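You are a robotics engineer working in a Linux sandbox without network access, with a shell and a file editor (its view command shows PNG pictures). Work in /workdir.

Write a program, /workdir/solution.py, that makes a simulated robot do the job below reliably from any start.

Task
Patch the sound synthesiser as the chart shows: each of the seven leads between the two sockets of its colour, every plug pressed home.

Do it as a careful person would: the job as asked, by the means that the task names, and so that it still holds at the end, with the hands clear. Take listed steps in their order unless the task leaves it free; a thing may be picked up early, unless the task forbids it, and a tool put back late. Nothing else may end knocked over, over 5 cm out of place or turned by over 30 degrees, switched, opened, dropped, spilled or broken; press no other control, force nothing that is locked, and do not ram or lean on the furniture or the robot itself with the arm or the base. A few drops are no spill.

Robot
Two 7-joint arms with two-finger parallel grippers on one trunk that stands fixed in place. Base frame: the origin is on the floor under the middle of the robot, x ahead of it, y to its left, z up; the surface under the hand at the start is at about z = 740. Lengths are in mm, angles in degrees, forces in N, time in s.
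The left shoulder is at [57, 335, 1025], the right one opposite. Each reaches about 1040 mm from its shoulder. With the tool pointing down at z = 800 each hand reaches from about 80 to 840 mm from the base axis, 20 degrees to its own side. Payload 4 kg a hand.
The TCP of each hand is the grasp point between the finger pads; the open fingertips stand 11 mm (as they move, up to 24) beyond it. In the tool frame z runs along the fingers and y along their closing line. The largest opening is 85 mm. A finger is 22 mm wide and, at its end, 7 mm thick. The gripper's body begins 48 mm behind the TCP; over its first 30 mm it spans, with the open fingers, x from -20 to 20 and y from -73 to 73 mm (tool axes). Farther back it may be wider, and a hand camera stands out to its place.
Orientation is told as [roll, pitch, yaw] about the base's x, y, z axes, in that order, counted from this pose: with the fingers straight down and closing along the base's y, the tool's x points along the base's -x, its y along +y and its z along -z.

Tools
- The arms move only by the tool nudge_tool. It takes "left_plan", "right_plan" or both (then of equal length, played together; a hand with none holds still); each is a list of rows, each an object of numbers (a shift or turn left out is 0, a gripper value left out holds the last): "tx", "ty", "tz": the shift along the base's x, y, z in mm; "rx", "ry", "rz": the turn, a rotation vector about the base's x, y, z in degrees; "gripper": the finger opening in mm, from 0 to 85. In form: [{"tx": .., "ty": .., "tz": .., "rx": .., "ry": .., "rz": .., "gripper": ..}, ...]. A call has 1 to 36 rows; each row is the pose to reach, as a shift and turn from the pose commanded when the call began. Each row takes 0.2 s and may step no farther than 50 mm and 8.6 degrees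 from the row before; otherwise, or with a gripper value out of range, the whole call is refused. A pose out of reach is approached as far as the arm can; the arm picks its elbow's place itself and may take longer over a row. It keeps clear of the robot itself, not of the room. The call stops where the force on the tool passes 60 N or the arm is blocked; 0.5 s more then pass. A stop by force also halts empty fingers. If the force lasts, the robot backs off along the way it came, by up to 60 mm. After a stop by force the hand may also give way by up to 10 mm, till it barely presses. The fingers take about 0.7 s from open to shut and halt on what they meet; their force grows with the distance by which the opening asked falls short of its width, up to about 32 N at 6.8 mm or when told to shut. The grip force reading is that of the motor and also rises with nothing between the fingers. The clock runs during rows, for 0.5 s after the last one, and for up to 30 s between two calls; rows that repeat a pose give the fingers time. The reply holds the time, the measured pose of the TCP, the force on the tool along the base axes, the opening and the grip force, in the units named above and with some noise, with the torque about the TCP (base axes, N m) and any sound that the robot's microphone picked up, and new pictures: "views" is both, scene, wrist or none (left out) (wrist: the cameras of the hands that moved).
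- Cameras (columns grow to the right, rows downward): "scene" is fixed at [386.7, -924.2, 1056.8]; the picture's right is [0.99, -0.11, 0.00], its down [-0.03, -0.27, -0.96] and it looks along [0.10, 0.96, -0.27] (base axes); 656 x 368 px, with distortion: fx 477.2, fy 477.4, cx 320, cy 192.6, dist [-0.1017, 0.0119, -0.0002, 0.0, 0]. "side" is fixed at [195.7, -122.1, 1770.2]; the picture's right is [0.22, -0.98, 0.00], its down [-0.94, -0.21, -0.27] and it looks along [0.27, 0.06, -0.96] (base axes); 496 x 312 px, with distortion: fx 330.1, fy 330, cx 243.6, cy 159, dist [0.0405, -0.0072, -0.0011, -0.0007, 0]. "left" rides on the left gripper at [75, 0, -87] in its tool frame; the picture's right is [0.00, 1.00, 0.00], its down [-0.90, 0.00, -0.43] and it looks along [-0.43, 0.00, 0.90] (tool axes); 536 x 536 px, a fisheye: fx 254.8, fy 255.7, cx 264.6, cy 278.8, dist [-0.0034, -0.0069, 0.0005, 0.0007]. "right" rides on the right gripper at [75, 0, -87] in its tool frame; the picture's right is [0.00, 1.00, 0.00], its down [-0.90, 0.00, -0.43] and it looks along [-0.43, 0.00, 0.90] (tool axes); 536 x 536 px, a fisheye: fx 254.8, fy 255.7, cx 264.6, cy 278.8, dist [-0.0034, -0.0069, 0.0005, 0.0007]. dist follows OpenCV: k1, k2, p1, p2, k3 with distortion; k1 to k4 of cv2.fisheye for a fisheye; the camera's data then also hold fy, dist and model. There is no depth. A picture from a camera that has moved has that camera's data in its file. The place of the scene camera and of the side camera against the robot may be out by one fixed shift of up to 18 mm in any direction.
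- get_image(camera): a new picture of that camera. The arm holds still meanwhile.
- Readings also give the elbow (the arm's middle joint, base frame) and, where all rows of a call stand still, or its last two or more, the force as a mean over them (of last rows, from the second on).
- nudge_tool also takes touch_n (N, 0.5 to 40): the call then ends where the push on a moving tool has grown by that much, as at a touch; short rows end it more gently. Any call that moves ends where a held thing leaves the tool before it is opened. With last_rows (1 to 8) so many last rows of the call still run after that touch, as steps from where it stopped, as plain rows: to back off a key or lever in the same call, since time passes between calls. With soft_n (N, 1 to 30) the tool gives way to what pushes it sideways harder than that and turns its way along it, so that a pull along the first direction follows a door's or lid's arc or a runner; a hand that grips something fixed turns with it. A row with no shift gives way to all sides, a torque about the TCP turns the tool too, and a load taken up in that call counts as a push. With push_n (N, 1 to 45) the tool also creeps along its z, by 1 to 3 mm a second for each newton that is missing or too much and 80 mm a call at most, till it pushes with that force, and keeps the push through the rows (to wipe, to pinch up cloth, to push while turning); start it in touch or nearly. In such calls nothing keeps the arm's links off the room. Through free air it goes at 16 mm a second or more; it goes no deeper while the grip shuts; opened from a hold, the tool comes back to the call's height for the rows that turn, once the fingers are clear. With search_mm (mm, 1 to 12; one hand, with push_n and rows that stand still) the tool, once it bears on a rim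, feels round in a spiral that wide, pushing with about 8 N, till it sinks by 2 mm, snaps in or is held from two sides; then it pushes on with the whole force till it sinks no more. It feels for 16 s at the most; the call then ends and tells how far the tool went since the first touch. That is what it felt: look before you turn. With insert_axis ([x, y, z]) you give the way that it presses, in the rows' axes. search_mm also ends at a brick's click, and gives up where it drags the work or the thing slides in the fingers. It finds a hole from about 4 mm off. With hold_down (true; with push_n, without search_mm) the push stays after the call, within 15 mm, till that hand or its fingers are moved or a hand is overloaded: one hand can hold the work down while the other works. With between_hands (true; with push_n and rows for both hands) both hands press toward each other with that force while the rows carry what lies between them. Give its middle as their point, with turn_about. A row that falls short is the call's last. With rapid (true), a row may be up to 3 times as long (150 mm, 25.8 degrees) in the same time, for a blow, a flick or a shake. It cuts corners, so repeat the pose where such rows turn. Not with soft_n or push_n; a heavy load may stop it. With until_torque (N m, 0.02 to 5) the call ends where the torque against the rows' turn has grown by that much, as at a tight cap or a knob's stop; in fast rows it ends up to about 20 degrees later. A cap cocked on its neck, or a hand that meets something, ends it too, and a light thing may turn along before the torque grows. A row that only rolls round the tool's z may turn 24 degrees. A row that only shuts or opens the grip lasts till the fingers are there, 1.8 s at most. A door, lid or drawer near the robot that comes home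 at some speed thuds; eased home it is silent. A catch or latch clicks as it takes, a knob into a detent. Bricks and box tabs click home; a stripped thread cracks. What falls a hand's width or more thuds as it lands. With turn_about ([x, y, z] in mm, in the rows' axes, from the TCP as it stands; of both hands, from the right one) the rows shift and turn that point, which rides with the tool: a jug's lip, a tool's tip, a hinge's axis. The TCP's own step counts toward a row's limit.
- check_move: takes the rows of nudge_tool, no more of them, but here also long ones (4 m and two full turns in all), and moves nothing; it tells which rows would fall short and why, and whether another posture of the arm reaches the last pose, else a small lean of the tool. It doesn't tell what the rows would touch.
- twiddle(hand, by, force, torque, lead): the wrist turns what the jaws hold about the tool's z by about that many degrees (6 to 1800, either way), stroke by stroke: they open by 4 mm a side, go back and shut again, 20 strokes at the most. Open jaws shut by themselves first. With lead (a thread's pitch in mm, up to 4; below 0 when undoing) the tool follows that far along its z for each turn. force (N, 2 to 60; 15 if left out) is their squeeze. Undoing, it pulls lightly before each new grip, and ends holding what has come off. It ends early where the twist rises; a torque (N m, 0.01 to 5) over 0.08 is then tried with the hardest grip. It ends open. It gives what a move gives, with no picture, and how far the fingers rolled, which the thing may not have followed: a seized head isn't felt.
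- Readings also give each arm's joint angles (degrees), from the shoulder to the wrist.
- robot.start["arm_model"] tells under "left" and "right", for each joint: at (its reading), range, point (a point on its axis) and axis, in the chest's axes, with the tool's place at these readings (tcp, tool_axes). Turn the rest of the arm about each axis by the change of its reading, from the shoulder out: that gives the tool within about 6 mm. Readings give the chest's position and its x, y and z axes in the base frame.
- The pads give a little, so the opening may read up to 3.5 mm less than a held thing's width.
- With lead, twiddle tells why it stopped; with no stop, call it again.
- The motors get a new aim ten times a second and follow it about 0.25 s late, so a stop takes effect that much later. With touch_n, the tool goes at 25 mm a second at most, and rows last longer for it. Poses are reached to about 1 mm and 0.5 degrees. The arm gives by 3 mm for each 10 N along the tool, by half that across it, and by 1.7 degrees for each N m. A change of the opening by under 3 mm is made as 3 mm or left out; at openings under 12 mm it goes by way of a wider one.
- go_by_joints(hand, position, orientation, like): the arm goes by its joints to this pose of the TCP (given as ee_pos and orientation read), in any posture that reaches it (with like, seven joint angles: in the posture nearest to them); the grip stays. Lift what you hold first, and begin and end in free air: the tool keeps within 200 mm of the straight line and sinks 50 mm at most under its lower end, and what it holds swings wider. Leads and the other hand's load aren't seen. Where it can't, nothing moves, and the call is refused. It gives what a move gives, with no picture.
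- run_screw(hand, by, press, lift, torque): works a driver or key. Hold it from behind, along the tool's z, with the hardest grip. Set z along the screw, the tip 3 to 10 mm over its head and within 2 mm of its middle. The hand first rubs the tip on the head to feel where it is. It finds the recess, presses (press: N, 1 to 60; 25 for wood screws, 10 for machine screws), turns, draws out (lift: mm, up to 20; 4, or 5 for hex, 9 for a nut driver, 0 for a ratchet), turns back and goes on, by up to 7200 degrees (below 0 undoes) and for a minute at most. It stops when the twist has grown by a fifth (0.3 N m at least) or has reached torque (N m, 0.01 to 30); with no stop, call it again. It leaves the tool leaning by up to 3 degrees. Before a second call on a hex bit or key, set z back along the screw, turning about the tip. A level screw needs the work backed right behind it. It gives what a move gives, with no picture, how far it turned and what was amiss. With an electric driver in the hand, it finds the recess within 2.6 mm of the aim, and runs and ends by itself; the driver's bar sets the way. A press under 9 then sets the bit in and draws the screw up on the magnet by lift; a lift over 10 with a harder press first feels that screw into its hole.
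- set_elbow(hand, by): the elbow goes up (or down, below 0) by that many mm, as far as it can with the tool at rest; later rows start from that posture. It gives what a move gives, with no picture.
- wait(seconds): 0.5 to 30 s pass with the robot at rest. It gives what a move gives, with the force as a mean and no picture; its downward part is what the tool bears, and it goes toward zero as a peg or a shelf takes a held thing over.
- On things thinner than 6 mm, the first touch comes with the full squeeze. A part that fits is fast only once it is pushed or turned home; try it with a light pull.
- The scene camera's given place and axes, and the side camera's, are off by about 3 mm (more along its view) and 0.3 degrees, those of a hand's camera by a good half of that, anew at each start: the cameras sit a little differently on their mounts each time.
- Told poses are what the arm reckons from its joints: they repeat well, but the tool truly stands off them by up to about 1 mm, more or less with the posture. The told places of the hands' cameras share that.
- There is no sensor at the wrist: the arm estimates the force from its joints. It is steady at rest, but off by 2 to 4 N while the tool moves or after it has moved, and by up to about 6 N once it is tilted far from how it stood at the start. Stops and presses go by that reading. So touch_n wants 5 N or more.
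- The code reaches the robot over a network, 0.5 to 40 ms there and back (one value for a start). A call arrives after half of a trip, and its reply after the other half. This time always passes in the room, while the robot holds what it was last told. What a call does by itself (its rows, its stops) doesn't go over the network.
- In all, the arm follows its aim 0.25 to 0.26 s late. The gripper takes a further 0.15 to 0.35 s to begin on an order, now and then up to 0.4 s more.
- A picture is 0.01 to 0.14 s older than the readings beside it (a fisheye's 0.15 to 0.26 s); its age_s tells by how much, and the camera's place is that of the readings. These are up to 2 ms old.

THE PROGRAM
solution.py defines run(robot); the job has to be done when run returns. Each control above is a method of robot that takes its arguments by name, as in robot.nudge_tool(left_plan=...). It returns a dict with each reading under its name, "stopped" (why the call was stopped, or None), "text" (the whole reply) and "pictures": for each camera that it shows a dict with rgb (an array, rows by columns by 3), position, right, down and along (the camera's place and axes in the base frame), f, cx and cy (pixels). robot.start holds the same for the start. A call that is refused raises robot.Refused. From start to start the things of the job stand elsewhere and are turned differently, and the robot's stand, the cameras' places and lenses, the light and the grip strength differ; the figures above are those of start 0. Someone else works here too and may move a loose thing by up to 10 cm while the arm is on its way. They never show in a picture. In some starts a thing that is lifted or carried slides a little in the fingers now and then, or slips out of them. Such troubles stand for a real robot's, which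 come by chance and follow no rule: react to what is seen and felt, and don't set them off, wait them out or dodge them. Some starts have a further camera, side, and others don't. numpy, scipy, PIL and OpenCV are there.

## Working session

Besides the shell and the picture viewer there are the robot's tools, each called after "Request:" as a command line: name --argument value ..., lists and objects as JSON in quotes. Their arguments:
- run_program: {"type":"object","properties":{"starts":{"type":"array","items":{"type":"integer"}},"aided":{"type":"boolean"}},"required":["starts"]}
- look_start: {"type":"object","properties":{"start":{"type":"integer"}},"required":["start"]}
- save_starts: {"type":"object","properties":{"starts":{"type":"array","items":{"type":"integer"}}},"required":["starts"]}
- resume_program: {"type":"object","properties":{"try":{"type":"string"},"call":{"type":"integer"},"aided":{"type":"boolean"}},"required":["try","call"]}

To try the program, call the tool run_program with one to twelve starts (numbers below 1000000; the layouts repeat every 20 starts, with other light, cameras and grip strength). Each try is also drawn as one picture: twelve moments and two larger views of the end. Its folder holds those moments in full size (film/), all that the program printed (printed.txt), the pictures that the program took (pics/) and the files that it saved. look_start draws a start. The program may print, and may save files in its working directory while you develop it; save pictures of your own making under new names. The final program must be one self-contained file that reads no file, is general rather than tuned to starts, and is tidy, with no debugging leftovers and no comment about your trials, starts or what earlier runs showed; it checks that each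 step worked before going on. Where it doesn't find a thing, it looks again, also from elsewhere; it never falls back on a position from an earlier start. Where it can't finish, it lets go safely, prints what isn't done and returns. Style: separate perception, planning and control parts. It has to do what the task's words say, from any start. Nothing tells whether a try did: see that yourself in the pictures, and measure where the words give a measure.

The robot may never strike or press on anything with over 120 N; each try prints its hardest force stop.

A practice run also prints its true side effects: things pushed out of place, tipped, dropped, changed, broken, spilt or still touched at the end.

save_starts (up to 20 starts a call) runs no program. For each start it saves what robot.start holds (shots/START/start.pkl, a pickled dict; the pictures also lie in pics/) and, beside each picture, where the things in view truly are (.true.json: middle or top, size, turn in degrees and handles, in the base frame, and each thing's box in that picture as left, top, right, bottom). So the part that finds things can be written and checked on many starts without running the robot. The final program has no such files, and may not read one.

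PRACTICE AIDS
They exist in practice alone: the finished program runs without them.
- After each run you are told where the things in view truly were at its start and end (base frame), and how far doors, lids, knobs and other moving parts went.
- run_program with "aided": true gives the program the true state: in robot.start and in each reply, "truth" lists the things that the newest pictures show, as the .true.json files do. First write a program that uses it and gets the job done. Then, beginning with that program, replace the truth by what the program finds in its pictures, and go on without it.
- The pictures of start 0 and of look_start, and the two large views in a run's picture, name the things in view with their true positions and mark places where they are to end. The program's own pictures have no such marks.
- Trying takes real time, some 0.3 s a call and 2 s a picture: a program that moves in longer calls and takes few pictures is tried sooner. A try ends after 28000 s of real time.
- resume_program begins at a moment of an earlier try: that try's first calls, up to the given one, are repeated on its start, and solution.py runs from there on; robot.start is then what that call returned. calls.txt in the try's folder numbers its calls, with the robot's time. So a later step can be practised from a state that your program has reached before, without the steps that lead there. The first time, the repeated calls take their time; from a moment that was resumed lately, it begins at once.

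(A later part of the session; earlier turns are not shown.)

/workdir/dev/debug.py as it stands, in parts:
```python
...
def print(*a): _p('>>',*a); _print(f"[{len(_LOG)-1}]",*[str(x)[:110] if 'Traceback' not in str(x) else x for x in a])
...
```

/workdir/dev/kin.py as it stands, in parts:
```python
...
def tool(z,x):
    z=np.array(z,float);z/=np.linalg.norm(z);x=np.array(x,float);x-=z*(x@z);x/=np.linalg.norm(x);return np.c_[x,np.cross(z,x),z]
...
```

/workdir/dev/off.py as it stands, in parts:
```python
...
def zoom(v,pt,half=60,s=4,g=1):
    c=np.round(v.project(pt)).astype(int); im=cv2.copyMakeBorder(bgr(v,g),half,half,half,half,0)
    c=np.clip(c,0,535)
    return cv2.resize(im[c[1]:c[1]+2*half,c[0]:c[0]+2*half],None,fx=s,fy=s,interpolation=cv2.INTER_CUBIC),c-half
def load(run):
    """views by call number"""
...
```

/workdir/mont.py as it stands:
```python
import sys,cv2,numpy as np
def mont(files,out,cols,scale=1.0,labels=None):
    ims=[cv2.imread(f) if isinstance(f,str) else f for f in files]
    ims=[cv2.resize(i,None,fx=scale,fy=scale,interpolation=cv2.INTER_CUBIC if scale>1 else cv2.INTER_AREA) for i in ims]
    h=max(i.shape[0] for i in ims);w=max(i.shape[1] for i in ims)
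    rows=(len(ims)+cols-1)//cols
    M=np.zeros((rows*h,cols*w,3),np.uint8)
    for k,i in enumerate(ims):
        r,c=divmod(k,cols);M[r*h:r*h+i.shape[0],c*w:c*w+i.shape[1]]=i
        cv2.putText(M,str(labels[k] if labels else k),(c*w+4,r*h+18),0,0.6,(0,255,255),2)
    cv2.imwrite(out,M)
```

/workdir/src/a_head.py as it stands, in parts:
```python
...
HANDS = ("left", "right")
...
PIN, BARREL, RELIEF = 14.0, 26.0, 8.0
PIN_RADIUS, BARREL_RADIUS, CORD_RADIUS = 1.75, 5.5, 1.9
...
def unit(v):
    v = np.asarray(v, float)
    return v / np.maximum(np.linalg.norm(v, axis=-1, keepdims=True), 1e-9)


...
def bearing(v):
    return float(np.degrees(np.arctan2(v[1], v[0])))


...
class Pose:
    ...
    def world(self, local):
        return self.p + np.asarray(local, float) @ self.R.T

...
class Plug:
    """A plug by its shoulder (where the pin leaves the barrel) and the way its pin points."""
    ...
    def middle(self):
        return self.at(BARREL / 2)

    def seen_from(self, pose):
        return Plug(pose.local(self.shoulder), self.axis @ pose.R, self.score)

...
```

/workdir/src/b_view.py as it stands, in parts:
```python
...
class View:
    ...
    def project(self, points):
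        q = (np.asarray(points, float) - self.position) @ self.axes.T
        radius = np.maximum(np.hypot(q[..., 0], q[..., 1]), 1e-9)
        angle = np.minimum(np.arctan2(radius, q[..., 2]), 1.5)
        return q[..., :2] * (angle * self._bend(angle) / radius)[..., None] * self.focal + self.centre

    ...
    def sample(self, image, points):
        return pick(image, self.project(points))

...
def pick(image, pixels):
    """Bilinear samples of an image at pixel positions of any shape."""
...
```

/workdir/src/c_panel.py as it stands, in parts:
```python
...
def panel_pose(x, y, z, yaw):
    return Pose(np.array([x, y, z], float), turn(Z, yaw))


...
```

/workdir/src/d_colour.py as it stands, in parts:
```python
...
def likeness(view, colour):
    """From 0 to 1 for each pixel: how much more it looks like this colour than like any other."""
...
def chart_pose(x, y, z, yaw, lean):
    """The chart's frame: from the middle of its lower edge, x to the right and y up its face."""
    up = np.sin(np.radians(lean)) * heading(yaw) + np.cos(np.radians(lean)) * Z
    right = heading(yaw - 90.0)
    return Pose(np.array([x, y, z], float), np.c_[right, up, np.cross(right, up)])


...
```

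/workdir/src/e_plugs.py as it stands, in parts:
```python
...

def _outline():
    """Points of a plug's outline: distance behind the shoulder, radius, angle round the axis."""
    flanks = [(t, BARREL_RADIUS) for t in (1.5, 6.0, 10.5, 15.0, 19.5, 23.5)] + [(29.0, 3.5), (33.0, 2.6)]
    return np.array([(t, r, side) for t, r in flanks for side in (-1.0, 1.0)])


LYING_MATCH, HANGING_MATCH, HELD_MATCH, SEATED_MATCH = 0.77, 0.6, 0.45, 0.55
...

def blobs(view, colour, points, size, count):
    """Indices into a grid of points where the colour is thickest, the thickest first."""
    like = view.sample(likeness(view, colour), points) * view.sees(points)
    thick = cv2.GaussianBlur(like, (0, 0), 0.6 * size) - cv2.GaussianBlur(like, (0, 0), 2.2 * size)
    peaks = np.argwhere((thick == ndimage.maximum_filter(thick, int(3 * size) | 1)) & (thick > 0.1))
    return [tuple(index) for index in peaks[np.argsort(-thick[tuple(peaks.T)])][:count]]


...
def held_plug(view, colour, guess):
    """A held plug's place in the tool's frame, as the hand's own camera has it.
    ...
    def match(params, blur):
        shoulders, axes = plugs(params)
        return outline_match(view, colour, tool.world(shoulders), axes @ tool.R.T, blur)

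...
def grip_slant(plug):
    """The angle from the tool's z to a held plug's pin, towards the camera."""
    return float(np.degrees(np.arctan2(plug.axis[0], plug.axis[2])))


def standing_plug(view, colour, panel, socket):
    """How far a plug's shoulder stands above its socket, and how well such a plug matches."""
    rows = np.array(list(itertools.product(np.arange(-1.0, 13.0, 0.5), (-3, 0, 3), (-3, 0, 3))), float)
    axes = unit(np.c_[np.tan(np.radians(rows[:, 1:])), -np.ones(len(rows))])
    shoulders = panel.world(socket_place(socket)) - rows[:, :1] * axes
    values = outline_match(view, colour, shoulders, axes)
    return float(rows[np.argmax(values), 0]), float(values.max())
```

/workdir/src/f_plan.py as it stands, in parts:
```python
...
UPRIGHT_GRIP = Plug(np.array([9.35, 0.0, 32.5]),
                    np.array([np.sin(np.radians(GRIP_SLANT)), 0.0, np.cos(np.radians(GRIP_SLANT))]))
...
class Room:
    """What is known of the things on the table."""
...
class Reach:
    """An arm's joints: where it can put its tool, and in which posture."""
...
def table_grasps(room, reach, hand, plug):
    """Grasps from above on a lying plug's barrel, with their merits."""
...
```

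```bash
cd /workdir; ls runs/014_start0/film | head -20; python3 - <<'E'
import cv2,glob,numpy as np
fs=sorted(glob.glob('/workdir/runs/013_start1/film/*'))
print(fs[:3],cv2.imread(fs[0]).shape)
a=cv2.imread('/workdir/start0/pics/000_scene.png'); print(a.shape)
cv2.imwrite('/workdir/v/a.png',cv2.resize(a,None,fx=2,fy=2,interpolation=cv2.INTER_CUBIC))
E
```

```text
00_0s.png
01_53s.png
02_135s.png
03_224s.png
04_351s.png
05_551s.png
06_842s.png
07_1036s.png
08_1279s.png
09_1582s.png
10_2156s.png
11_2456s.png
['/workdir/runs/013_start1/film/00_0s.png', '/workdir/runs/013_start1/film/01_19s.png', '/workdir/runs/013_start1/film/02_35s.png'] (400, 640, 3)
(368, 656, 3)
```

View /workdir/runs/014_start0/film.png

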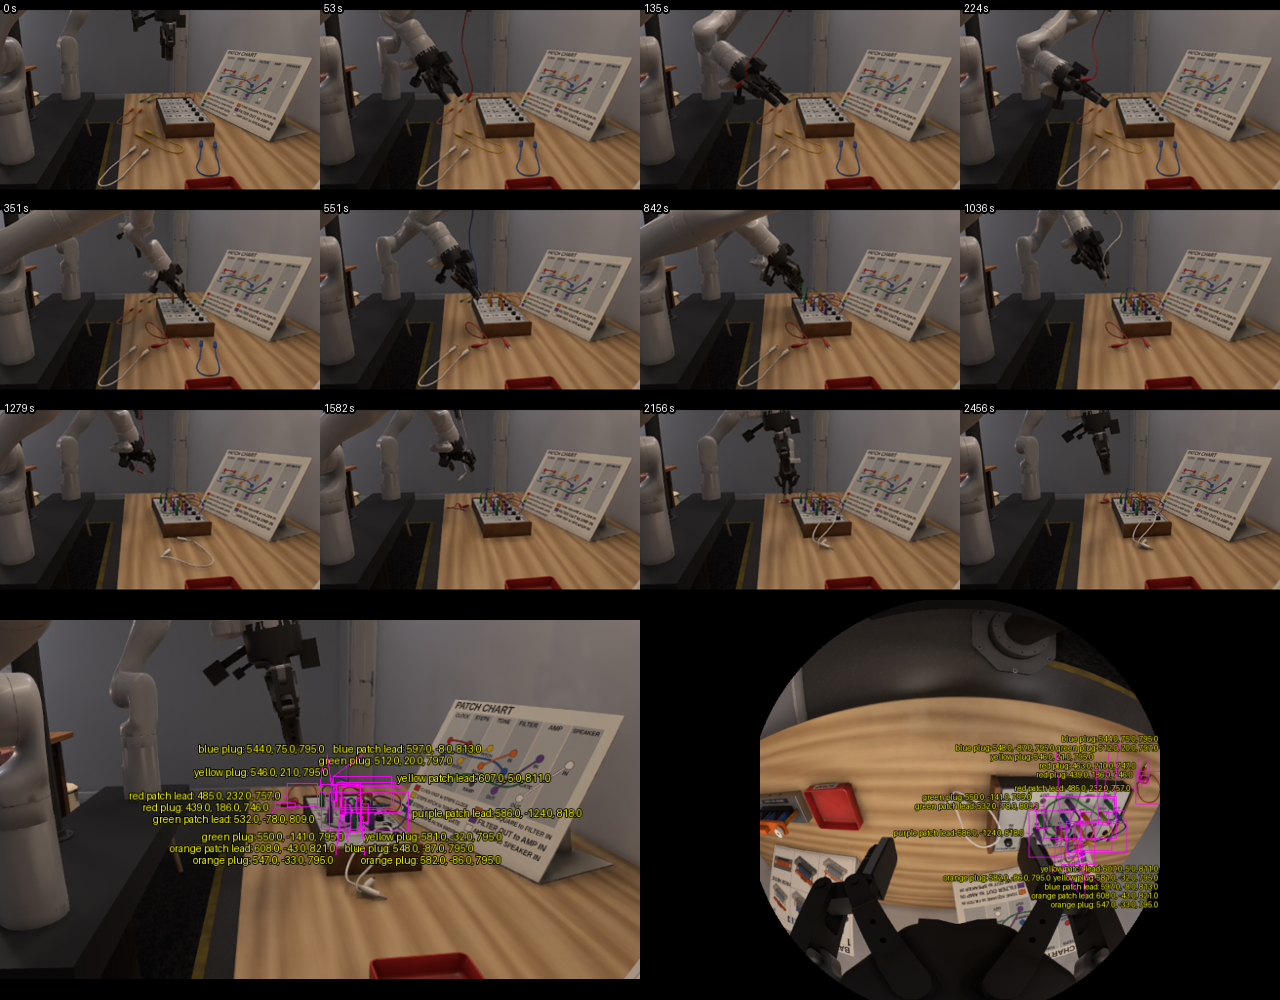

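```bash
cd /workdir; python3 - <<'E'
import cv2,glob,numpy as np
d='/workdir/runs/014_start0/film/'
def crop(f,x0,y0,w,h):
    a=cv2.imread(d+f).astype(np.float32); a=np.clip((a/255)**0.55*255,0,255).astype(np.uint8)
    return cv2.resize(a[y0:y0+h,x0:x0+w],None,fx=3,fy=3,interpolation=cv2.INTER_CUBIC)
ims=[crop('11_2456s.png',170,0,210,230),crop('05_551s.png',130,0,210,230),crop('07_1036s.png',150,0,210,230),crop('04_351s.png',200,40,210,230)]
cv2.imwrite('/workdir/v/a.png',np.vstack([np.hstack(ims[:2]),np.hstack(ims[2:])]))
E
```

```text
(no output)
```

View /workdir/v/a.png

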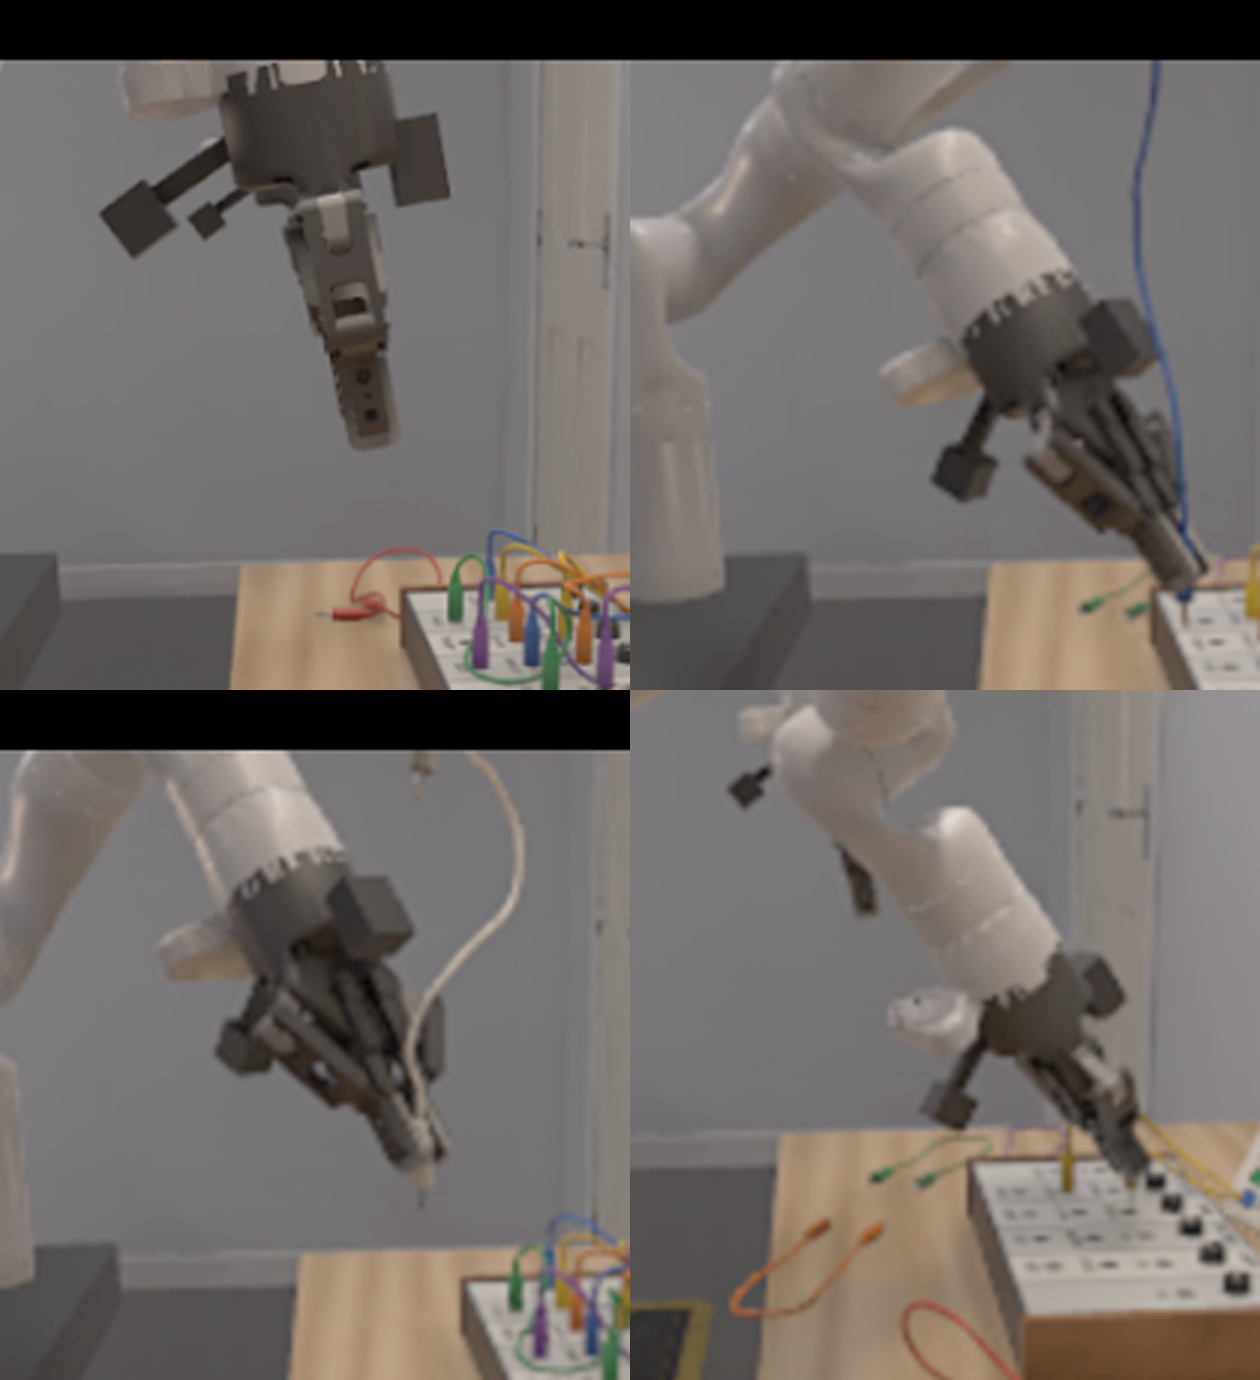

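```bash
cd /workdir; cat dev/mock.py; python3 - <<'E'
import pickle
s=pickle.load(open('/workdir/shots/0/start.pkl','rb'))
for h in ('left','right'): print(s['arm_model'][h]['range'], s['arm_model'][h]['at'])
print(s['text'][-900:])
E
cat src/d_colour.py | head -60; cat mk.sh
```

```text
exec(open('dev/off.py').read())
import collections
np.set_printoptions(precision=0)
LAY=json.load(open('dev/layouts.json'))
PATCH={'red': [(0, 0), (1, 0)], 'yellow': [(1, 1), (2, 0)], 'orange': [(2, 1), (3, 0)], 'blue': [(0, 1), (3, 1)], 'purple': [(3, 2), (4, 0)], 'green': [(1, 2), (4, 1)], 'white': [(4, 2), (5, 0)]}
class Mock:
    class Refused(Exception): pass
    def __init__(s,i):
        s.start=pickle.load(open(f'shots/{i}/start.pkl','rb')); s.i=i
        s.R={h:Reach(h,s.start['arm_model'][h],np.array(s.start['chest position'])) for h in HANDS}
        s.q={h:np.radians(s.start[h+'_joint angles']) for h in HANDS}; s.w=dict.fromkeys(HANDS,85.); s.t=0; s.notes=[]; s.where=''; s.n=0; s.gbj=[]; s.cmd={h:tpose(s.start,h) for h in HANDS}
        s.mingap=(1e9,'')
    def state(s):
        o=dict(stopped=None,time=s.t)
        for h in HANDS:
            T=s.cmd[h]; o[h+'_ee_pos']=T.p.tolist(); o[h+'_orientation']=Rotation.from_matrix(T.R@TOOL_DOWN.T).as_euler('xyz',degrees=True).tolist()
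            o[h+'_joint angles']=np.degrees(s.q[h]).tolist(); o[h+'_width']=s.w[h]; o[h+'_contact_force']=[0,0,0]
        return o
    def links(s,h):
        T,P,A=s.R[h]._chain(s.q[h]); f=np.linspace(0,1,7)[:,None]
        return np.r_[P[1]+f*(P[3]-P[1]),P[3]+f*(P[5]-P[3]),P[5]+f*(T.world(-130*Z)-P[5])]
    def nudge_tool(s,**k):
        s.n+=1; st=dict(s.cmd); N=0
        hs=[h for h in HANDS if h+'_plan' in k]; N=len(k[hs[0]+'_plan'])
        for j in range(N):
            for h in hs:
                r=k[h+'_plan'][j]
                T=Pose(st[h].p+[r.get(a,0) for a in('tx','ty','tz')],Rotation.from_rotvec([r.get(a,0) for a in('rx','ry','rz')],degrees=True).as_matrix()@st[h].R)
                d,a=s.cmd[h].gap(T); assert d<50 and a<8.6,(d,a)
                s.q[h],e=s.R[h]._solve(s.q[h],T); s.cmd[h]=T
                if e>0.03: s.notes.append(f'{s.where} {h} short {e:.2f} {T.p} {np.degrees(s.q[h])}'); s.cmd[h]=s.R[h]._chain(s.q[h])[0]
                if 'gripper' in r: s.w[h]=r['gripper'] or 11.2
                c=s.job.room.clearance(T) if s.job.room.panel else 99
                if c<(-1 if s.where.startswith(('plug_in','pick_up')) else 5): s.notes.append(f'{s.where} {h} clearance {c:.0f} {T.p}')
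            g=min(np.linalg.norm(s.links('left')[:,None]-s.links('right'),axis=2).min()-100,hand_gap(**s.cmd))
            if g<s.mingap[0]: s.mingap=(g,s.where)
        s.t+=0.2*N+0.5
        return s.state()
    def go_by_joints(s,hand,position,orientation,like):
        q,e=s.R[hand]._solve(np.radians(like),s.cmd[hand]); s.t+=2
        dev=max(s.R[hand]._chain(s.q[hand]+f*(q-s.q[hand]))[0].gap(s.cmd[hand])[0] for f in (.25,.5,.75))
        s.gbj.append(f"{s.where}:{hand[0]}:{dev:.0f}"); s.q[hand]=q
        if e>0.02: s.notes.append(f'{s.where} gbj fails')
        return s.state()
def sim(i):
    L=LAY[str(i)]; m=Mock(i); job=Job(m); m.job=job; g=globals()
    job.room.panel=panel_pose(*L['panel']); ch=chart_pose(*L['chart']) if i!=9 else chart_pose(*job.room.panel.world((171,-87,-45)),-10,27)
    class V: position=np.zeros(3)
    Arms.look=lambda s,h:V
    g['find_chart']=lambda *a:ch; g['read_chart']=lambda *a:PATCH
    g['lying_plugs']=lambda v,c,around,reach:[p for p in (Plug(np.array(x[:3]),np.array(x[3:]) if c in('purple','white') else np.cross(Z,x[3:]),1.) for x in L['plugs'][c]) if reach>300 or np.linalg.norm(p.middle-around)<reach]
    g['clutter_beside']=lambda *a:0
    g['hanging_plug']=lambda v,c,around,r:Plug(around+([-10,5,-20] if len(v)==1 else [0,0,-13]),-Z,1.)
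    g['held_plug']=lambda o,c,gs,other=None:Plug(gs.shoulder,gs.axis,1.)
    g['standing_plug']=lambda *a:(0,1.)
    Job.panel_in=lambda s,v:s.room.panel
    Job.enter=lambda s,c,h,so,yaw:(s.arms.move([{h:upright(s.grips[h],s.room.socket(so),yaw)}]) or s.arms.pose(h),False)
    Arms.press=lambda s,h,f,search=None:(s.pose(h),True)
    for n in 'study_chart survey pick_up hand_over put_down plug_in unplug inspect finish'.split():
        def mk(n,f):
            def w(*a):
                m.where=n+('/'+a[0][:3] if a and isinstance(a[0],str) else ''); return f(*a)
            return w
        setattr(job,n,mk(n,getattr(job,n)))
    job.find_synthesiser=lambda:None
    try: job.do(); job.finish()
    except Setback as e: print('STOP',e)
    seen=collections.OrderedDict()
    for n in m.notes: seen.setdefault(' '.join(n.split()[:3]),n)
    print(i,f't {m.t:.0f} calls {m.n} seated {len(job.room.seated)} gap {m.mingap[0]:.0f} {m.mingap[1]} gbj',*m.gbj)
    for n in list(seen.values())[:6]: print('    ',n)
if __name__=='__main__':
    for i in map(int,sys.argv[1:]): sim(i)
[[-175.0, 175.0], [-126.0, 126.0], [-175.0, 175.0], [2.0, 145.0], [-175.0, 175.0], [-117.0, 117.0], [-175.0, 175.0]] [-32.15, 26.64, -81.26, 85.49, 26.3, 90.12, 131.9]
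[[-175.0, 175.0], [-126.0, 126.0], [-175.0, 175.0], [2.0, 145.0], [-175.0, 175.0], [-117.0, 117.0], [-175.0, 175.0]] [-19.79, 32.7, -57.25, 85.37, 27.81, 77.16, 140.52]
time: 0.0
left_ee_pos: [414.8, 198.9, 1097.9]
left_orientation: [0.0, 0.0, 0.1]
left_contact_force: [0.0, 0.0, 0.0]
left_moment: [0.0, 0.0, 0.0]
left_width: 85.1
left_grasp_force: 0.0
left_joint angles: [-32.2, 26.6, -81.3, 85.5, 26.3, 90.1, 131.9]
left_elbow: [209.0, 437.1, 1403.9]
right_ee_pos: [499.6, -213.5, 1005.0]
right_orientation: [-0.1, 0.0, 0.1]
right_contact_force: [0.0, 0.0, 0.0]
right_moment: [0.0, 0.0, 0.0]
right_width: 85.1
right_grasp_force: 0.1
right_joint angles: [-19.8, 32.7, -57.2, 85.4, 27.8, 77.2, 140.5]
right_elbow: [267.0, -412.9, 1382.0]
chest position: [0.0, 0.0, 1024.8]
chest axes: [[1.0, 0.0004, 0.0], [-0.0004, 1.0, 0.0], [0.0, 0.0, 1.0]]


# ======================================================================================
# Perception: colours
# ======================================================================================

# Tints are (log red - log green, log blue - log green), counted from the table's wood.
WOOD_TINT = np.array([0.255, -0.335], np.float32)
TINTS = {"red": (0.70, 0.18), "yellow": (0.01, -0.72), "orange": (0.45, -0.36), "blue": (-0.47, 0.82),
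         "purple": (0.14, 0.88), "green": (-0.76, -0.12), "white": (-0.18, 0.26)}
BACKGROUND_TINTS = [(0.0, 0.0), (0.08, -0.08)]


def tint_map(view):
    """Each pixel's tint, with the picture's colour cast taken out by way of the wood."""
    if "tint" not in view.maps:
        tint = view.log[..., ::2] - view.log[..., 1:2]
        lit = tint[::3, ::3][view.light[::3, ::3] > np.log(45.0)]
        wood = WOOD_TINT
        for _ in range(6):
            near = lit[np.linalg.norm(lit - wood, axis=1) < 0.13]
            wood = near.mean(axis=0) if len(near) > 300 else wood
        view.maps["tint"] = tint - wood
    return view.maps["tint"]


def likeness(view, colour):
    """From 0 to 1 for each pixel: how much more it looks like this colour than like any other."""
    if colour not in view.maps:
        tint, own = tint_map(view), np.array(TINTS[colour], np.float32)
        rivals = np.array(BACKGROUND_TINTS + [t for name, t in TINTS.items() if name != colour], np.float32)
        ways = (own - rivals) / ((own - rivals) ** 2).sum(axis=1, keepdims=True)
        margin = (tint @ ways.T - (ways * (own + rivals) / 2).sum(axis=1)).min(axis=2)
        result = np.clip(0.5 + 1.5 * margin, 0.0, 1.0)
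        if colour == "white":
            usual = np.percentile(view.light[100:-100:3, 100:-100:3], 70)
            result *= np.clip(1.0 + (view.light - usual + 0.45) / 0.35, 0.0, 1.0)
        view.maps[colour] = result.astype(np.float32)
    return view.maps[colour]


def woodenness(view, points):
    """The share of these points that show bare wood."""
    return float((np.linalg.norm(view.sample(tint_map(view), points), axis=-1) < 0.17).mean())


# ======================================================================================
# Perception: the chart
# ======================================================================================

CHART_HALF_WIDTH, CHART_LENGTH, CHART_LEAN = 215.0, 300.0, 27.0
CHART_DOTS = np.array([[63.6 * (column - 2.5), 201.0 - 40.0 * row, 0.0] for column, row in SOCKETS])


def chart_pose(x, y, z, yaw, lean):
    """The chart's frame: from the middle of its lower edge, x to the right and y up its face."""
    up = np.sin(np.radians(lean)) * heading(yaw) + np.cos(np.radians(lean)) * Z
    right = heading(yaw - 90.0)
    return Pose(np.array([x, y, z], float), np.c_[right, up, np.cross(right, up)])

#!/bin/bash
cd /workdir; cat src/*.py > solution.py
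for f in "$@"; do cat dev/$f.py >> solution.py; done
python3 -c "import solution" && python3 -m pyflakes solution.py 2>/dev/null | head
```

```bash
cd /workdir; cat > /tmp/t1.py <<'E'
exec(open('/workdir/dev/off.py').read())
LAY=json.load(open('dev/layouts.json'))
n=0;bad=0
for i in range(20):
    L=LAY[str(i)]; s=pickle.load(open(f'shots/{i}/start.pkl','rb'))
    R={h:Reach(h,s['arm_model'][h],np.array(s['chest position'])) for h in HANDS}
    room=Room(panel_pose(*L['panel'])); room.chart=chart_pose(*L['chart']) if i!=9 else None
    out=[]
    for c,ps in L['plugs'].items():
        plugs=[Plug(np.array(x[:3]),np.array(x[3:]) if c in('purple','white') else np.cross(Z,x[3:]),1.) for x in ps]
        if not plugs: continue
        opts=[(h,pose,m,p) for p in plugs for h in HANDS for pose,m in table_grasps(room,R[h],h,p)]
        good=[o for o in opts if grip_slant(o[3].seen_from(o[1]))>0]
        n+=1; bad+=not good
        out.append(f"{c[0]}({plugs[0].middle[0]:.0f},{plugs[0].middle[1]:.0f},{bearing(plugs[0].axis):.0f}){'' if good else '*'}")
    print(i,*out)
print(n,bad)
E
python3 /tmp/t1.py; cat dev/lay.py | head -20
```

```text
0 r(657,232,-107) y(390,-212,-52) o(390,56,68) b(602,-315,72) p(583,222,-103) g(440,195,62) w(421,-342,56)
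1 r(513,153,-101) y(387,-361,-102) o(241,32,-75) b(512,-347,120) p(360,179,-112) g(260,120,53) w(299,-322,63)
2 r(598,233,-91) y(449,-157,-103) o(454,127,-111) b(674,-337,110) p(531,189,-85) g(457,218,91) w(408,-320,102)
3 r(566,122,114) y(446,-346,-96) o(360,-117,54) b(574,-382,73) p(453,153,-84) g(372,116,85) w(378,-298,73)
4 r(546,229,-109) y(427,-310,86) o(296,-14,-101) b(516,-308,84) p(502,176,-98) g(341,171,89) w(386,-376,76)
5 r(547,146,163) y(340,-253,-65) o(338,-104,-51) b(568,-353,96) p(464,121,-115) g(286,150,83) w(327,-346,67)
6 r(653,99,-118) y(415,-265,-110) o(440,3,-116) b(744,-319,59) p(558,113,-76) g(435,83,75) w(427,-417,113)
7 r(574,330,-109) y(361,-102,-88) o(321,73,-88) b(563,-240,78) p(356,188,-81) g(356,285,-103) w(422,-198,108)
8 r(567,275,-105) y(363,-128,-106) o(353,-6,-75) b(570,-266,59) p(488,271,-97) g(407,231,106) w(381,-273,116)
9 r(629,91,-80) y(390,-349,-67) o(293,-86,64) b(555,-377,97) p(425,132,-68) g(303,133,112) w(351,-303,84)
10 r(533,225,-89) y(410,-290,-116) o(280,-29,-85) b(523,-346,96) p(477,178,-60) g(293,122,53) w(339,-264,92)
11 r(602,200,-114) y(388,-296,-67) o(379,-54,-96) b(403,-178,88) p(339,74,-113) g(336,191,77) w(342,-285,74)
12 r(463,265,-70) y(402,-270,105) o(257,-56,55) b(481,-204,-111) p(189,237,-54) g(249,237,139) w(277,-260,109)
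13 r(591,140,-86) y(380,-340,-84) o(304,-10,-63) b(535,-386,112) p(419,189,-78) g(252,145,115) w(284,-288,116)
14 r(685,115,-86) y(456,-339,-85) o(331,-140,-62) b(630,-353,80) p(486,155,-77) g(417,204,82) w(374,-276,110)
15 r(616,231,120)* y(514,-258,-114) o(379,-10,-78) b(672,-239,78) p(506,280,-120) g(422,256,69) w(424,-205,91)
16 r(556,257,-120) y(428,-262,-102) o(336,-76,-73) b(562,-349,90) p(456,196,-90) g(373,112,98) w(401,-255,88)
17 r(664,336,-107) y(412,-91,72) o(419,143,-124) b(614,-198,66) p(511,290,-79) g(429,295,58) w(436,-171,55)
18 r(743,140,-127) y(486,-349,-95) o(369,22,-90) b(643,-376,115) p(608,130,-108) g(391,115,86) w(427,-357,91)
19 r(568,147,-100) y(458,-413,-80)* o(316,-45,-79) b(585,-445,107) p(451,76,-70) g(361,38,117) w(431,-460,73)
140 2
exec(open('dev/off.py').read())
out={}
for i in range(20):
    vs=[]
    for h in HANDS: vs.append(startview(i,h,camera_mount([startview(i,h)])))
    P,q=max((find_panel(v,(520.,-50.),220.,np.arange(-40,41,2.5)) for v in vs),key=lambda f:f[1])
    T=truths(i); plugs={}
    for c in TINTS:
        if c+' plug' in T:
            plugs[c]=[]
            for t in T[c+' plug']:
                ax=heading(t.get('turn',t.get('yaw',0))); plugs[c].append(np.r_[np.array(t['centre'])+10*ax,ax].tolist())
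        else:
            f=max((lying_plugs(v,c,v.position,400.)[:2] for v in vs),key=lambda f:sum(p.score for p in f))
            plugs[c]=[np.r_[p.shoulder,p.axis].tolist() for p in f]
    yaw=bearing(P.R[:,0])
    out[i]=dict(panel=[*P.p[:2],785.,yaw],chart=[*P.world((200,-40,0))[:2],740.,yaw,27.],plugs=plugs)
    print(i,P.p,round(yaw),q,{c:len(p) for c,p in plugs.items() if len(p)!=2})
print([k for k in T], T['red plug'][0])
json.dump(out,open('dev/layouts.json','w'))
```

```bash
cd /workdir; cat > /tmp/t1.py <<'E'
exec(open('/workdir/dev/off.py').read())
log,view=load('014_start0')
ims=[]
for i in (614,625,660,444,511,263):
    v=view(i); im,o=zoom(v,v.tool.world(UPRIGHT_GRIP.middle),half=70,s=3,g=0.8); ims.append(im)
ims2=[]
for i,c in ((614,'white'),(625,'white'),(660,'white')):
    v=view(i); v2=view(i); v2.rgb=np.repeat(likeness(v,c)[...,None],3,2)*255; im,o=zoom(v2,v.tool.world(UPRIGHT_GRIP.middle),half=70,s=3); ims2.append(im)
cv2.imwrite('v/a.png',np.vstack([np.hstack(ims[:3]),np.hstack(ims2),np.hstack(ims[3:])]))
E
python3 /tmp/t1.py
```

```text
(no output)
```

View /workdir/v/a.png

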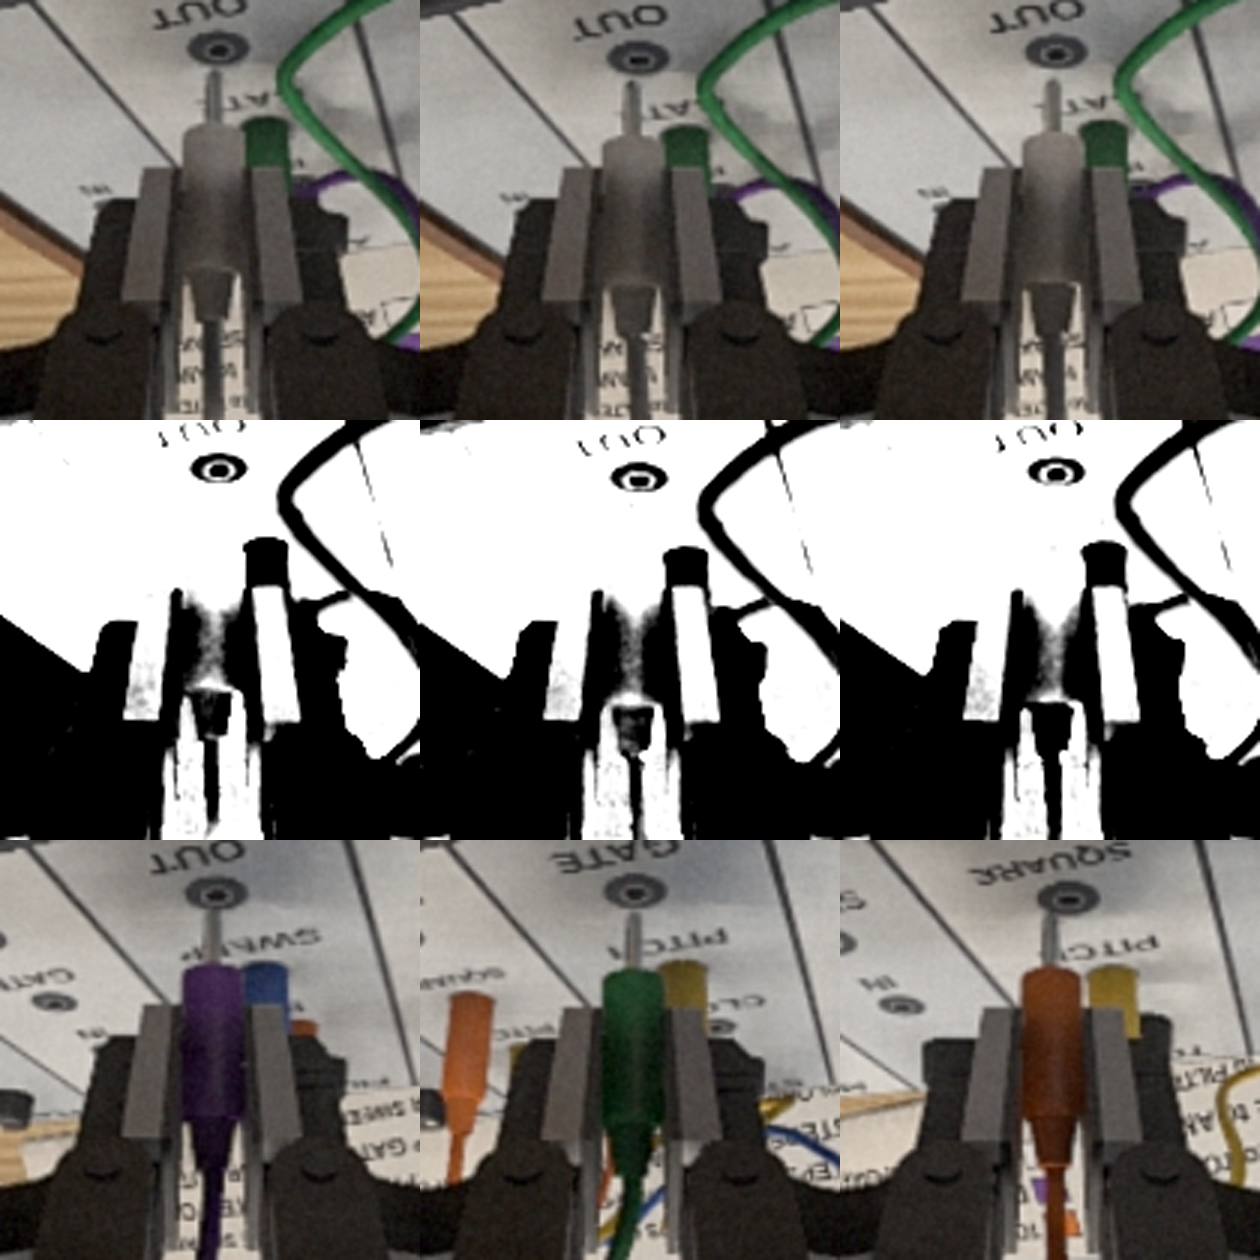

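```bash
cd /workdir; cp -r src src_014; python3 - <<'E'
p='src/e_plugs.py'; s=open(p).read()
old=s[s.index('def _outline():'):s.index('def blobs(')]
new='''LYING_MATCH, GLIMPSE_MATCH, HANGING_MATCH, HELD_MATCH, SEATED_MATCH = 0.77, 0.58, 0.7, 0.45, 0.55
FLANKS = np.array([(behind, radius, side) for side in (-1.0, 1.0) for behind, radius in
                   [(t, BARREL_RADIUS) for t in (1.5, 6.0, 10.5, 15.0, 19.5, 23.5)] + [(29.0, 3.5), (33.0, 2.6)]])
RIM_ANGLES = np.radians([38.0, 58.0, 122.0, 142.0])
STEP_ANGLES = np.radians([28.0, 152.0])
OUTLINE_WEIGHTS = unit(np.r_[np.ones(len(FLANKS)), np.full(len(RIM_ANGLES), 1.5), np.ones(len(STEP_ANGLES))] ** 0.5) ** 2


def outline_match(view, colour, shoulders, axes, blur=1.2, on_panel=False):
    """How well plugs at these places (one a row) match the picture; about 1 for a clear match.

    Against the panel a white plug has no colour of its own, and goes by its edges alone.
    """
    sight = shoulders - BARREL / 2 * axes - view.position
    reach = np.linalg.norm(sight, axis=1, keepdims=True)
    sight = sight / reach
    across = unit(np.cross(axes, sight))
    lengthwise = np.cross(sight, across)
    depthwise = np.cross(across, axes) * np.where((axes * sight).sum(axis=1, keepdims=True) > 0, -1.0, 1.0)
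    shoulders, axes, across, lengthwise, depthwise = (v[:, None] for v in (shoulders, axes, across, lengthwise, depthwise))
    gap = (blur * reach / view.focal[0])[:, None]

    def rim(angles, way):
        return BARREL_RADIUS * (np.cos(angles)[:, None] * across + way * np.sin(angles)[:, None] * depthwise)

    behind, radius, side = (FLANKS[:, k, None] for k in range(3))
    edges = np.concatenate([shoulders - behind * axes + radius * side * across,
                            shoulders + rim(RIM_ANGLES, 1.0),
                            shoulders - (BARREL - 0.5) * axes + rim(STEP_ANGLES, -1.0)], axis=1)
    outward = np.concatenate([side * across,
                              np.repeat(lengthwise, len(RIM_ANGLES), axis=1),
                              unit(np.sign(np.cos(STEP_ANGLES))[:, None] * across - lengthwise)], axis=1)
    inner, outer = view.project(edges - gap * outward), view.project(edges + gap * outward)
    contrast = np.linalg.norm(pick(view.log, inner) - pick(view.log, outer), axis=-1)
    if on_panel and colour == "white":
        return 1.1 * np.tanh(contrast / 0.25) @ OUTLINE_WEIGHTS

    like = likeness(view, colour)
    coloured = pick(like, inner) - pick(like, outer)
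    filled = view.sample(like, shoulders - np.array([[3.0], [9.0], [15.0], [21.0], [28.0], [35.0]]) * axes)
    pin = shoulders + np.array([[5.0], [8.0], [11.0]]) * axes
    metal = view.sample(view.log, pin)
    pin_shows = np.minimum(*[np.linalg.norm(metal - view.sample(view.log, pin + s * (PIN_RADIUS + 1.5 * gap) * across), axis=-1)
                             for s in (-1.0, 1.0)])
    beside_pin = view.sample(like, np.concatenate([pin + s * 4.0 * across for s in (-1.0, 1.0)], axis=1))
    return ((0.45 * coloured + 0.3 * np.tanh(contrast / 0.6)) @ OUTLINE_WEIGHTS + 0.3 * filled.mean(axis=1)
            + 0.08 * np.tanh(pin_shows / 0.4).mean(axis=1) - 0.15 * beside_pin.mean(axis=1))


'''
s=s.replace(old,new)
s=s.replace("return outline_match(view, colour, tool.world(shoulders), axes @ tool.R.T, blur)","return outline_match(view, colour, tool.world(shoulders), axes @ tool.R.T, blur, on_panel=True)")
s=s.replace("values = outline_match(view, colour, shoulders, axes)\n","values = outline_match(view, colour, shoulders, axes, on_panel=True)\n")
open(p,'w').write(s)
E
cat > /tmp/t1.py <<'E'
exec(open('/workdir/dev/off.py').read())
import re
np.set_printoptions(precision=1)
for run in ('014_start0','014_start7','014_start12','014_start5'):
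    log,view=load(run); col=None; n=0; nw=0
    for line in open(f'runs/{run}/trace.txt'):
        m=re.search(r'plug_in (\w+)',line)
        if m: col=m.group(1)
        m=re.match(r'\[(\d+)\|\d+\]\s+held_plug',line)
        if m and col!='white' and n<(30 if run=='014_start0' else 3) or m and col=='white' and nw<8:
            n+=1; nw+=col=='white'
            v=view(int(m.group(1)))
            a=held_plug(v,col,UPRIGHT_GRIP); b=held_plug(v,'white',UPRIGHT_GRIP)
            f=lambda p:f"{(p.shoulder-UPRIGHT_GRIP.shoulder)@UPRIGHT_GRIP.axis:5.1f} y {p.shoulder[1]:4.1f} sl {grip_slant(p):.0f} m {p.score:.2f}"
            print(run[4:],m.group(1),col,f(a),'|',f(b))
E
python3 /tmp/t1.py
```

```text
start0 44 red -10.3 y  0.0 sl 35 m 0.58 |  -9.8 y -0.1 sl 35 m 1.06
start0 154 red -10.9 y  0.2 sl 35 m 0.73 | -10.3 y  0.2 sl 35 m 1.08
start0 165 red  -7.4 y  0.4 sl 35 m 0.87 |  -6.2 y  0.3 sl 35 m 1.08
start0 195 yellow  -0.0 y -0.4 sl 34 m 0.79 |   0.0 y -0.3 sl 35 m 1.08
start0 215 yellow  -0.3 y  0.4 sl 35 m 0.85 |  -0.4 y  0.5 sl 35 m 1.09
start0 221 yellow  -0.4 y -0.5 sl 34 m 0.85 |  -0.7 y  0.2 sl 35 m 1.08
start0 263 orange  -0.1 y  0.0 sl 34 m 0.78 |  -0.1 y  0.1 sl 35 m 1.09
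start0 269 orange   0.2 y  0.2 sl 34 m 0.83 |   0.4 y -0.1 sl 35 m 1.08
start0 280 orange  -6.0 y  0.1 sl 35 m 0.62 |  -4.8 y  0.2 sl 36 m 0.95
start0 309 orange  -3.1 y  0.3 sl 35 m 0.91 |  -2.3 y  0.3 sl 35 m 1.10
start0 318 orange   3.2 y -0.4 sl 34 m 0.83 |   2.3 y  0.2 sl 35 m 1.09
start0 389 blue  -0.3 y  0.4 sl 35 m 0.85 |   0.1 y  0.1 sl 35 m 1.09
start0 395 blue  -0.4 y  0.5 sl 34 m 0.83 |  -1.3 y  0.1 sl 35 m 1.09
start0 401 blue  -0.6 y  0.3 sl 34 m 0.82 |   0.0 y  0.4 sl 35 m 1.09
start0 412 blue  -0.7 y  0.2 sl 35 m 0.92 |   0.1 y  0.2 sl 35 m 1.09
start0 444 purple   0.6 y  0.2 sl 34 m 0.98 |   1.3 y  0.2 sl 35 m 1.08
start0 450 purple   0.4 y  0.3 sl 35 m 0.99 |   0.3 y  0.2 sl 35 m 1.08
start0 461 purple   1.1 y -0.1 sl 35 m 0.89 |   1.5 y -0.1 sl 35 m 1.08
start0 511 green  -0.1 y  0.0 sl 35 m 0.97 |   0.9 y  0.1 sl 35 m 1.09
start0 523 green  -9.9 y  0.6 sl 35 m 0.72 |  -3.9 y  0.5 sl 35 m 1.06
start0 549 green  -0.2 y  0.1 sl 35 m 0.93 |   1.0 y  0.1 sl 35 m 1.09
start0 560 green   2.2 y -0.1 sl 34 m 0.91 |   1.4 y -0.2 sl 35 m 1.09
start0 614 white   1.2 y  0.0 sl 35 m 1.03 |   1.2 y  0.0 sl 35 m 1.03
start0 625 white  -1.2 y -0.1 sl 35 m 1.03 |  -1.2 y -0.1 sl 35 m 1.03
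start0 636 white  -1.2 y -0.4 sl 35 m 1.03 |  -1.2 y -0.4 sl 35 m 1.03
start0 647 white  -0.8 y -0.4 sl 36 m 0.95 |  -0.8 y -0.4 sl 36 m 0.95
start0 660 white  -0.6 y  0.5 sl 35 m 0.99 |  -0.6 y  0.5 sl 35 m 0.99
start0 671 white  -0.4 y  0.4 sl 35 m 1.00 |  -0.4 y  0.4 sl 35 m 1.00
start0 682 white  -0.3 y -0.5 sl 35 m 0.99 |  -0.3 y -0.5 sl 35 m 0.99
start0 693 white  -1.0 y  0.1 sl 35 m 1.02 |  -1.0 y  0.1 sl 35 m 1.02
start7 34 red  -0.1 y -0.2 sl 34 m 0.93 |   0.3 y  0.1 sl 35 m 1.10
start7 40 red   0.2 y -0.1 sl 35 m 0.91 |   0.6 y  0.1 sl 35 m 1.09
start7 49 red   2.7 y -0.1 sl 35 m 0.90 |   3.2 y -0.2 sl 35 m 1.07
start12 34 red  -1.1 y  0.2 sl 35 m 0.91 |  -1.7 y  0.4 sl 35 m 1.09
start12 43 red   0.6 y  0.3 sl 35 m 0.93 |   0.6 y  0.3 sl 35 m 1.08
start12 51 red   0.8 y  0.1 sl 34 m 0.93 |   1.5 y  0.2 sl 35 m 1.09
start5 37 red   1.7 y -0.1 sl 35 m 0.89 |   1.4 y  0.2 sl 35 m 1.09
start5 42 red   1.6 y  0.0 sl 35 m 0.90 |   1.5 y  0.2 sl 35 m 1.09
start5 52 red   0.3 y  0.1 sl 35 m 0.95 |   1.0 y  0.2 sl 35 m 1.09
```

```bash
cd /workdir; cat > /tmp/t1.py <<'E'
import re
exec(open('/workdir/dev/off.py').read())
src=open('src/e_plugs.py').read()
np.set_printoptions(precision=1)
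data=[]
for run in ('014_start0','014_start7','014_start12','014_start5'):
    log,view=load(run); col=None; n=0; nw=0
    for line in open(f'runs/{run}/trace.txt'):
        m=re.search(r'plug_in (\w+)',line)
        if m: col=m.group(1)
        m=re.match(r'\[(\d+)\|\d+\]\s+held_plug',line)
        if m and (col!='white' and n<(22 if run=='014_start0' else 3) or col=='white' and nw<8):
            n+=1; nw+=col=='white'; data.append((col,view(int(m.group(1)))))
sl=lambda p:(p.middle-UPRIGHT_GRIP.middle)@UPRIGHT_GRIP.axis
ref=np.array([sl(held_plug(v,c,UPRIGHT_GRIP)) for c,v in data]); w=np.array([c=='white' for c,v in data])
for expr in ("1.5 * (contrast / (contrast + 0.4)) @ OUTLINE_WEIGHTS","1.3 * (contrast / (contrast + 0.2)) @ OUTLINE_WEIGHTS","np.sqrt(contrast) @ OUTLINE_WEIGHTS","1.2*np.log1p(contrast/0.4) @ OUTLINE_WEIGHTS"):
    exec(src.replace("1.1 * np.tanh(contrast / 0.25) @ OUTLINE_WEIGHTS",expr))
    r=[held_plug(v,'white',UPRIGHT_GRIP) for c,v in data]; e=np.array([sl(p) for p in r])
    print(expr); print((e-ref)[~w], np.median(np.abs((e-ref)[~w]))); print(e[w],np.array([p.score for p in r])[w]*100)
E
python3 /tmp/t1.py
```

```text
1.5 * (contrast / (contrast + 0.4)) @ OUTLINE_WEIGHTS
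[ 0.5  0.5  0.5  0.6  0.   0.2  0.2  0.   0.2  0.1 -0.4  0.3  0.3  0.6 -0.2  0.1 -0.   0.3  0.2  6.2  0.5  0.3 -0.5 -0.5  0.3 -0.2  0.1  0.2 -0.4 -0.3  0.1] 0.2999847691531765
[ 1.2 -1.  -1.1 -0.4 -0.3 -0.3  0.  -0.4] [90.1 91.3 89.3 84.8 88.  88.1 83.1 89.9]
1.3 * (contrast / (contrast + 0.2)) @ OUTLINE_WEIGHTS
[ 0.5  0.6  0.   0.6  0.   0.2  0.2  0.   1.   0.2 -0.4  0.3  0.3  0.6 -0.3  0.  -0.   0.3  0.3  6.2  0.6  1.7 -0.5 -0.5  0.3 -0.2  0.1  0.3 -0.4 -0.3  0.1] 0.29999714421621804
[ 1.2 -1.1 -1.1 -0.3 -0.4 -0.4 -0.2 -1. ] [96.2 97.1 95.7 90.2 93.4 94.  89.2 95.6]
np.sqrt(contrast) @ OUTLINE_WEIGHTS
[ 3.4  0.6  0.3  0.6 -0.1  0.2  0.5  0.9  0.2  0.1 -0.5  0.3  0.2  0.6  0.  -0.  -0.   2.  -0.3  6.3  0.4  0.3 -0.4 -0.3 -0.  -0.2 -0.3 -0.3 -1.2 -0.5  0.1] 0.299997144216221
[ 1.7 -1.  -1.  -0.3 -0.3 -0.3 -0.  -0.4] [84.2 84.4 82.4 83.7 84.  84.  77.7 87.1]
1.2*np.log1p(contrast/0.4) @ OUTLINE_WEIGHTS
[ 3.3  0.6  0.4  0.6 -0.3  0.2  0.4  0.9  0.2  0.1 -0.5  0.2  0.2  0.6 -0.1 -0.  -0.   2.1 -0.3  6.3  0.4  0.3 -0.4 -0.3 -0.  -0.2 -0.1  0.1 -1.2 -1.  -0. ] 0.29999714421622026
[ 1.7 -1.  -1.1 -0.3 -0.3 -0.3 -0.  -0.4] [120.1 121.2 117.2 118.1 119.5 119.5 109.3 124.3]
```

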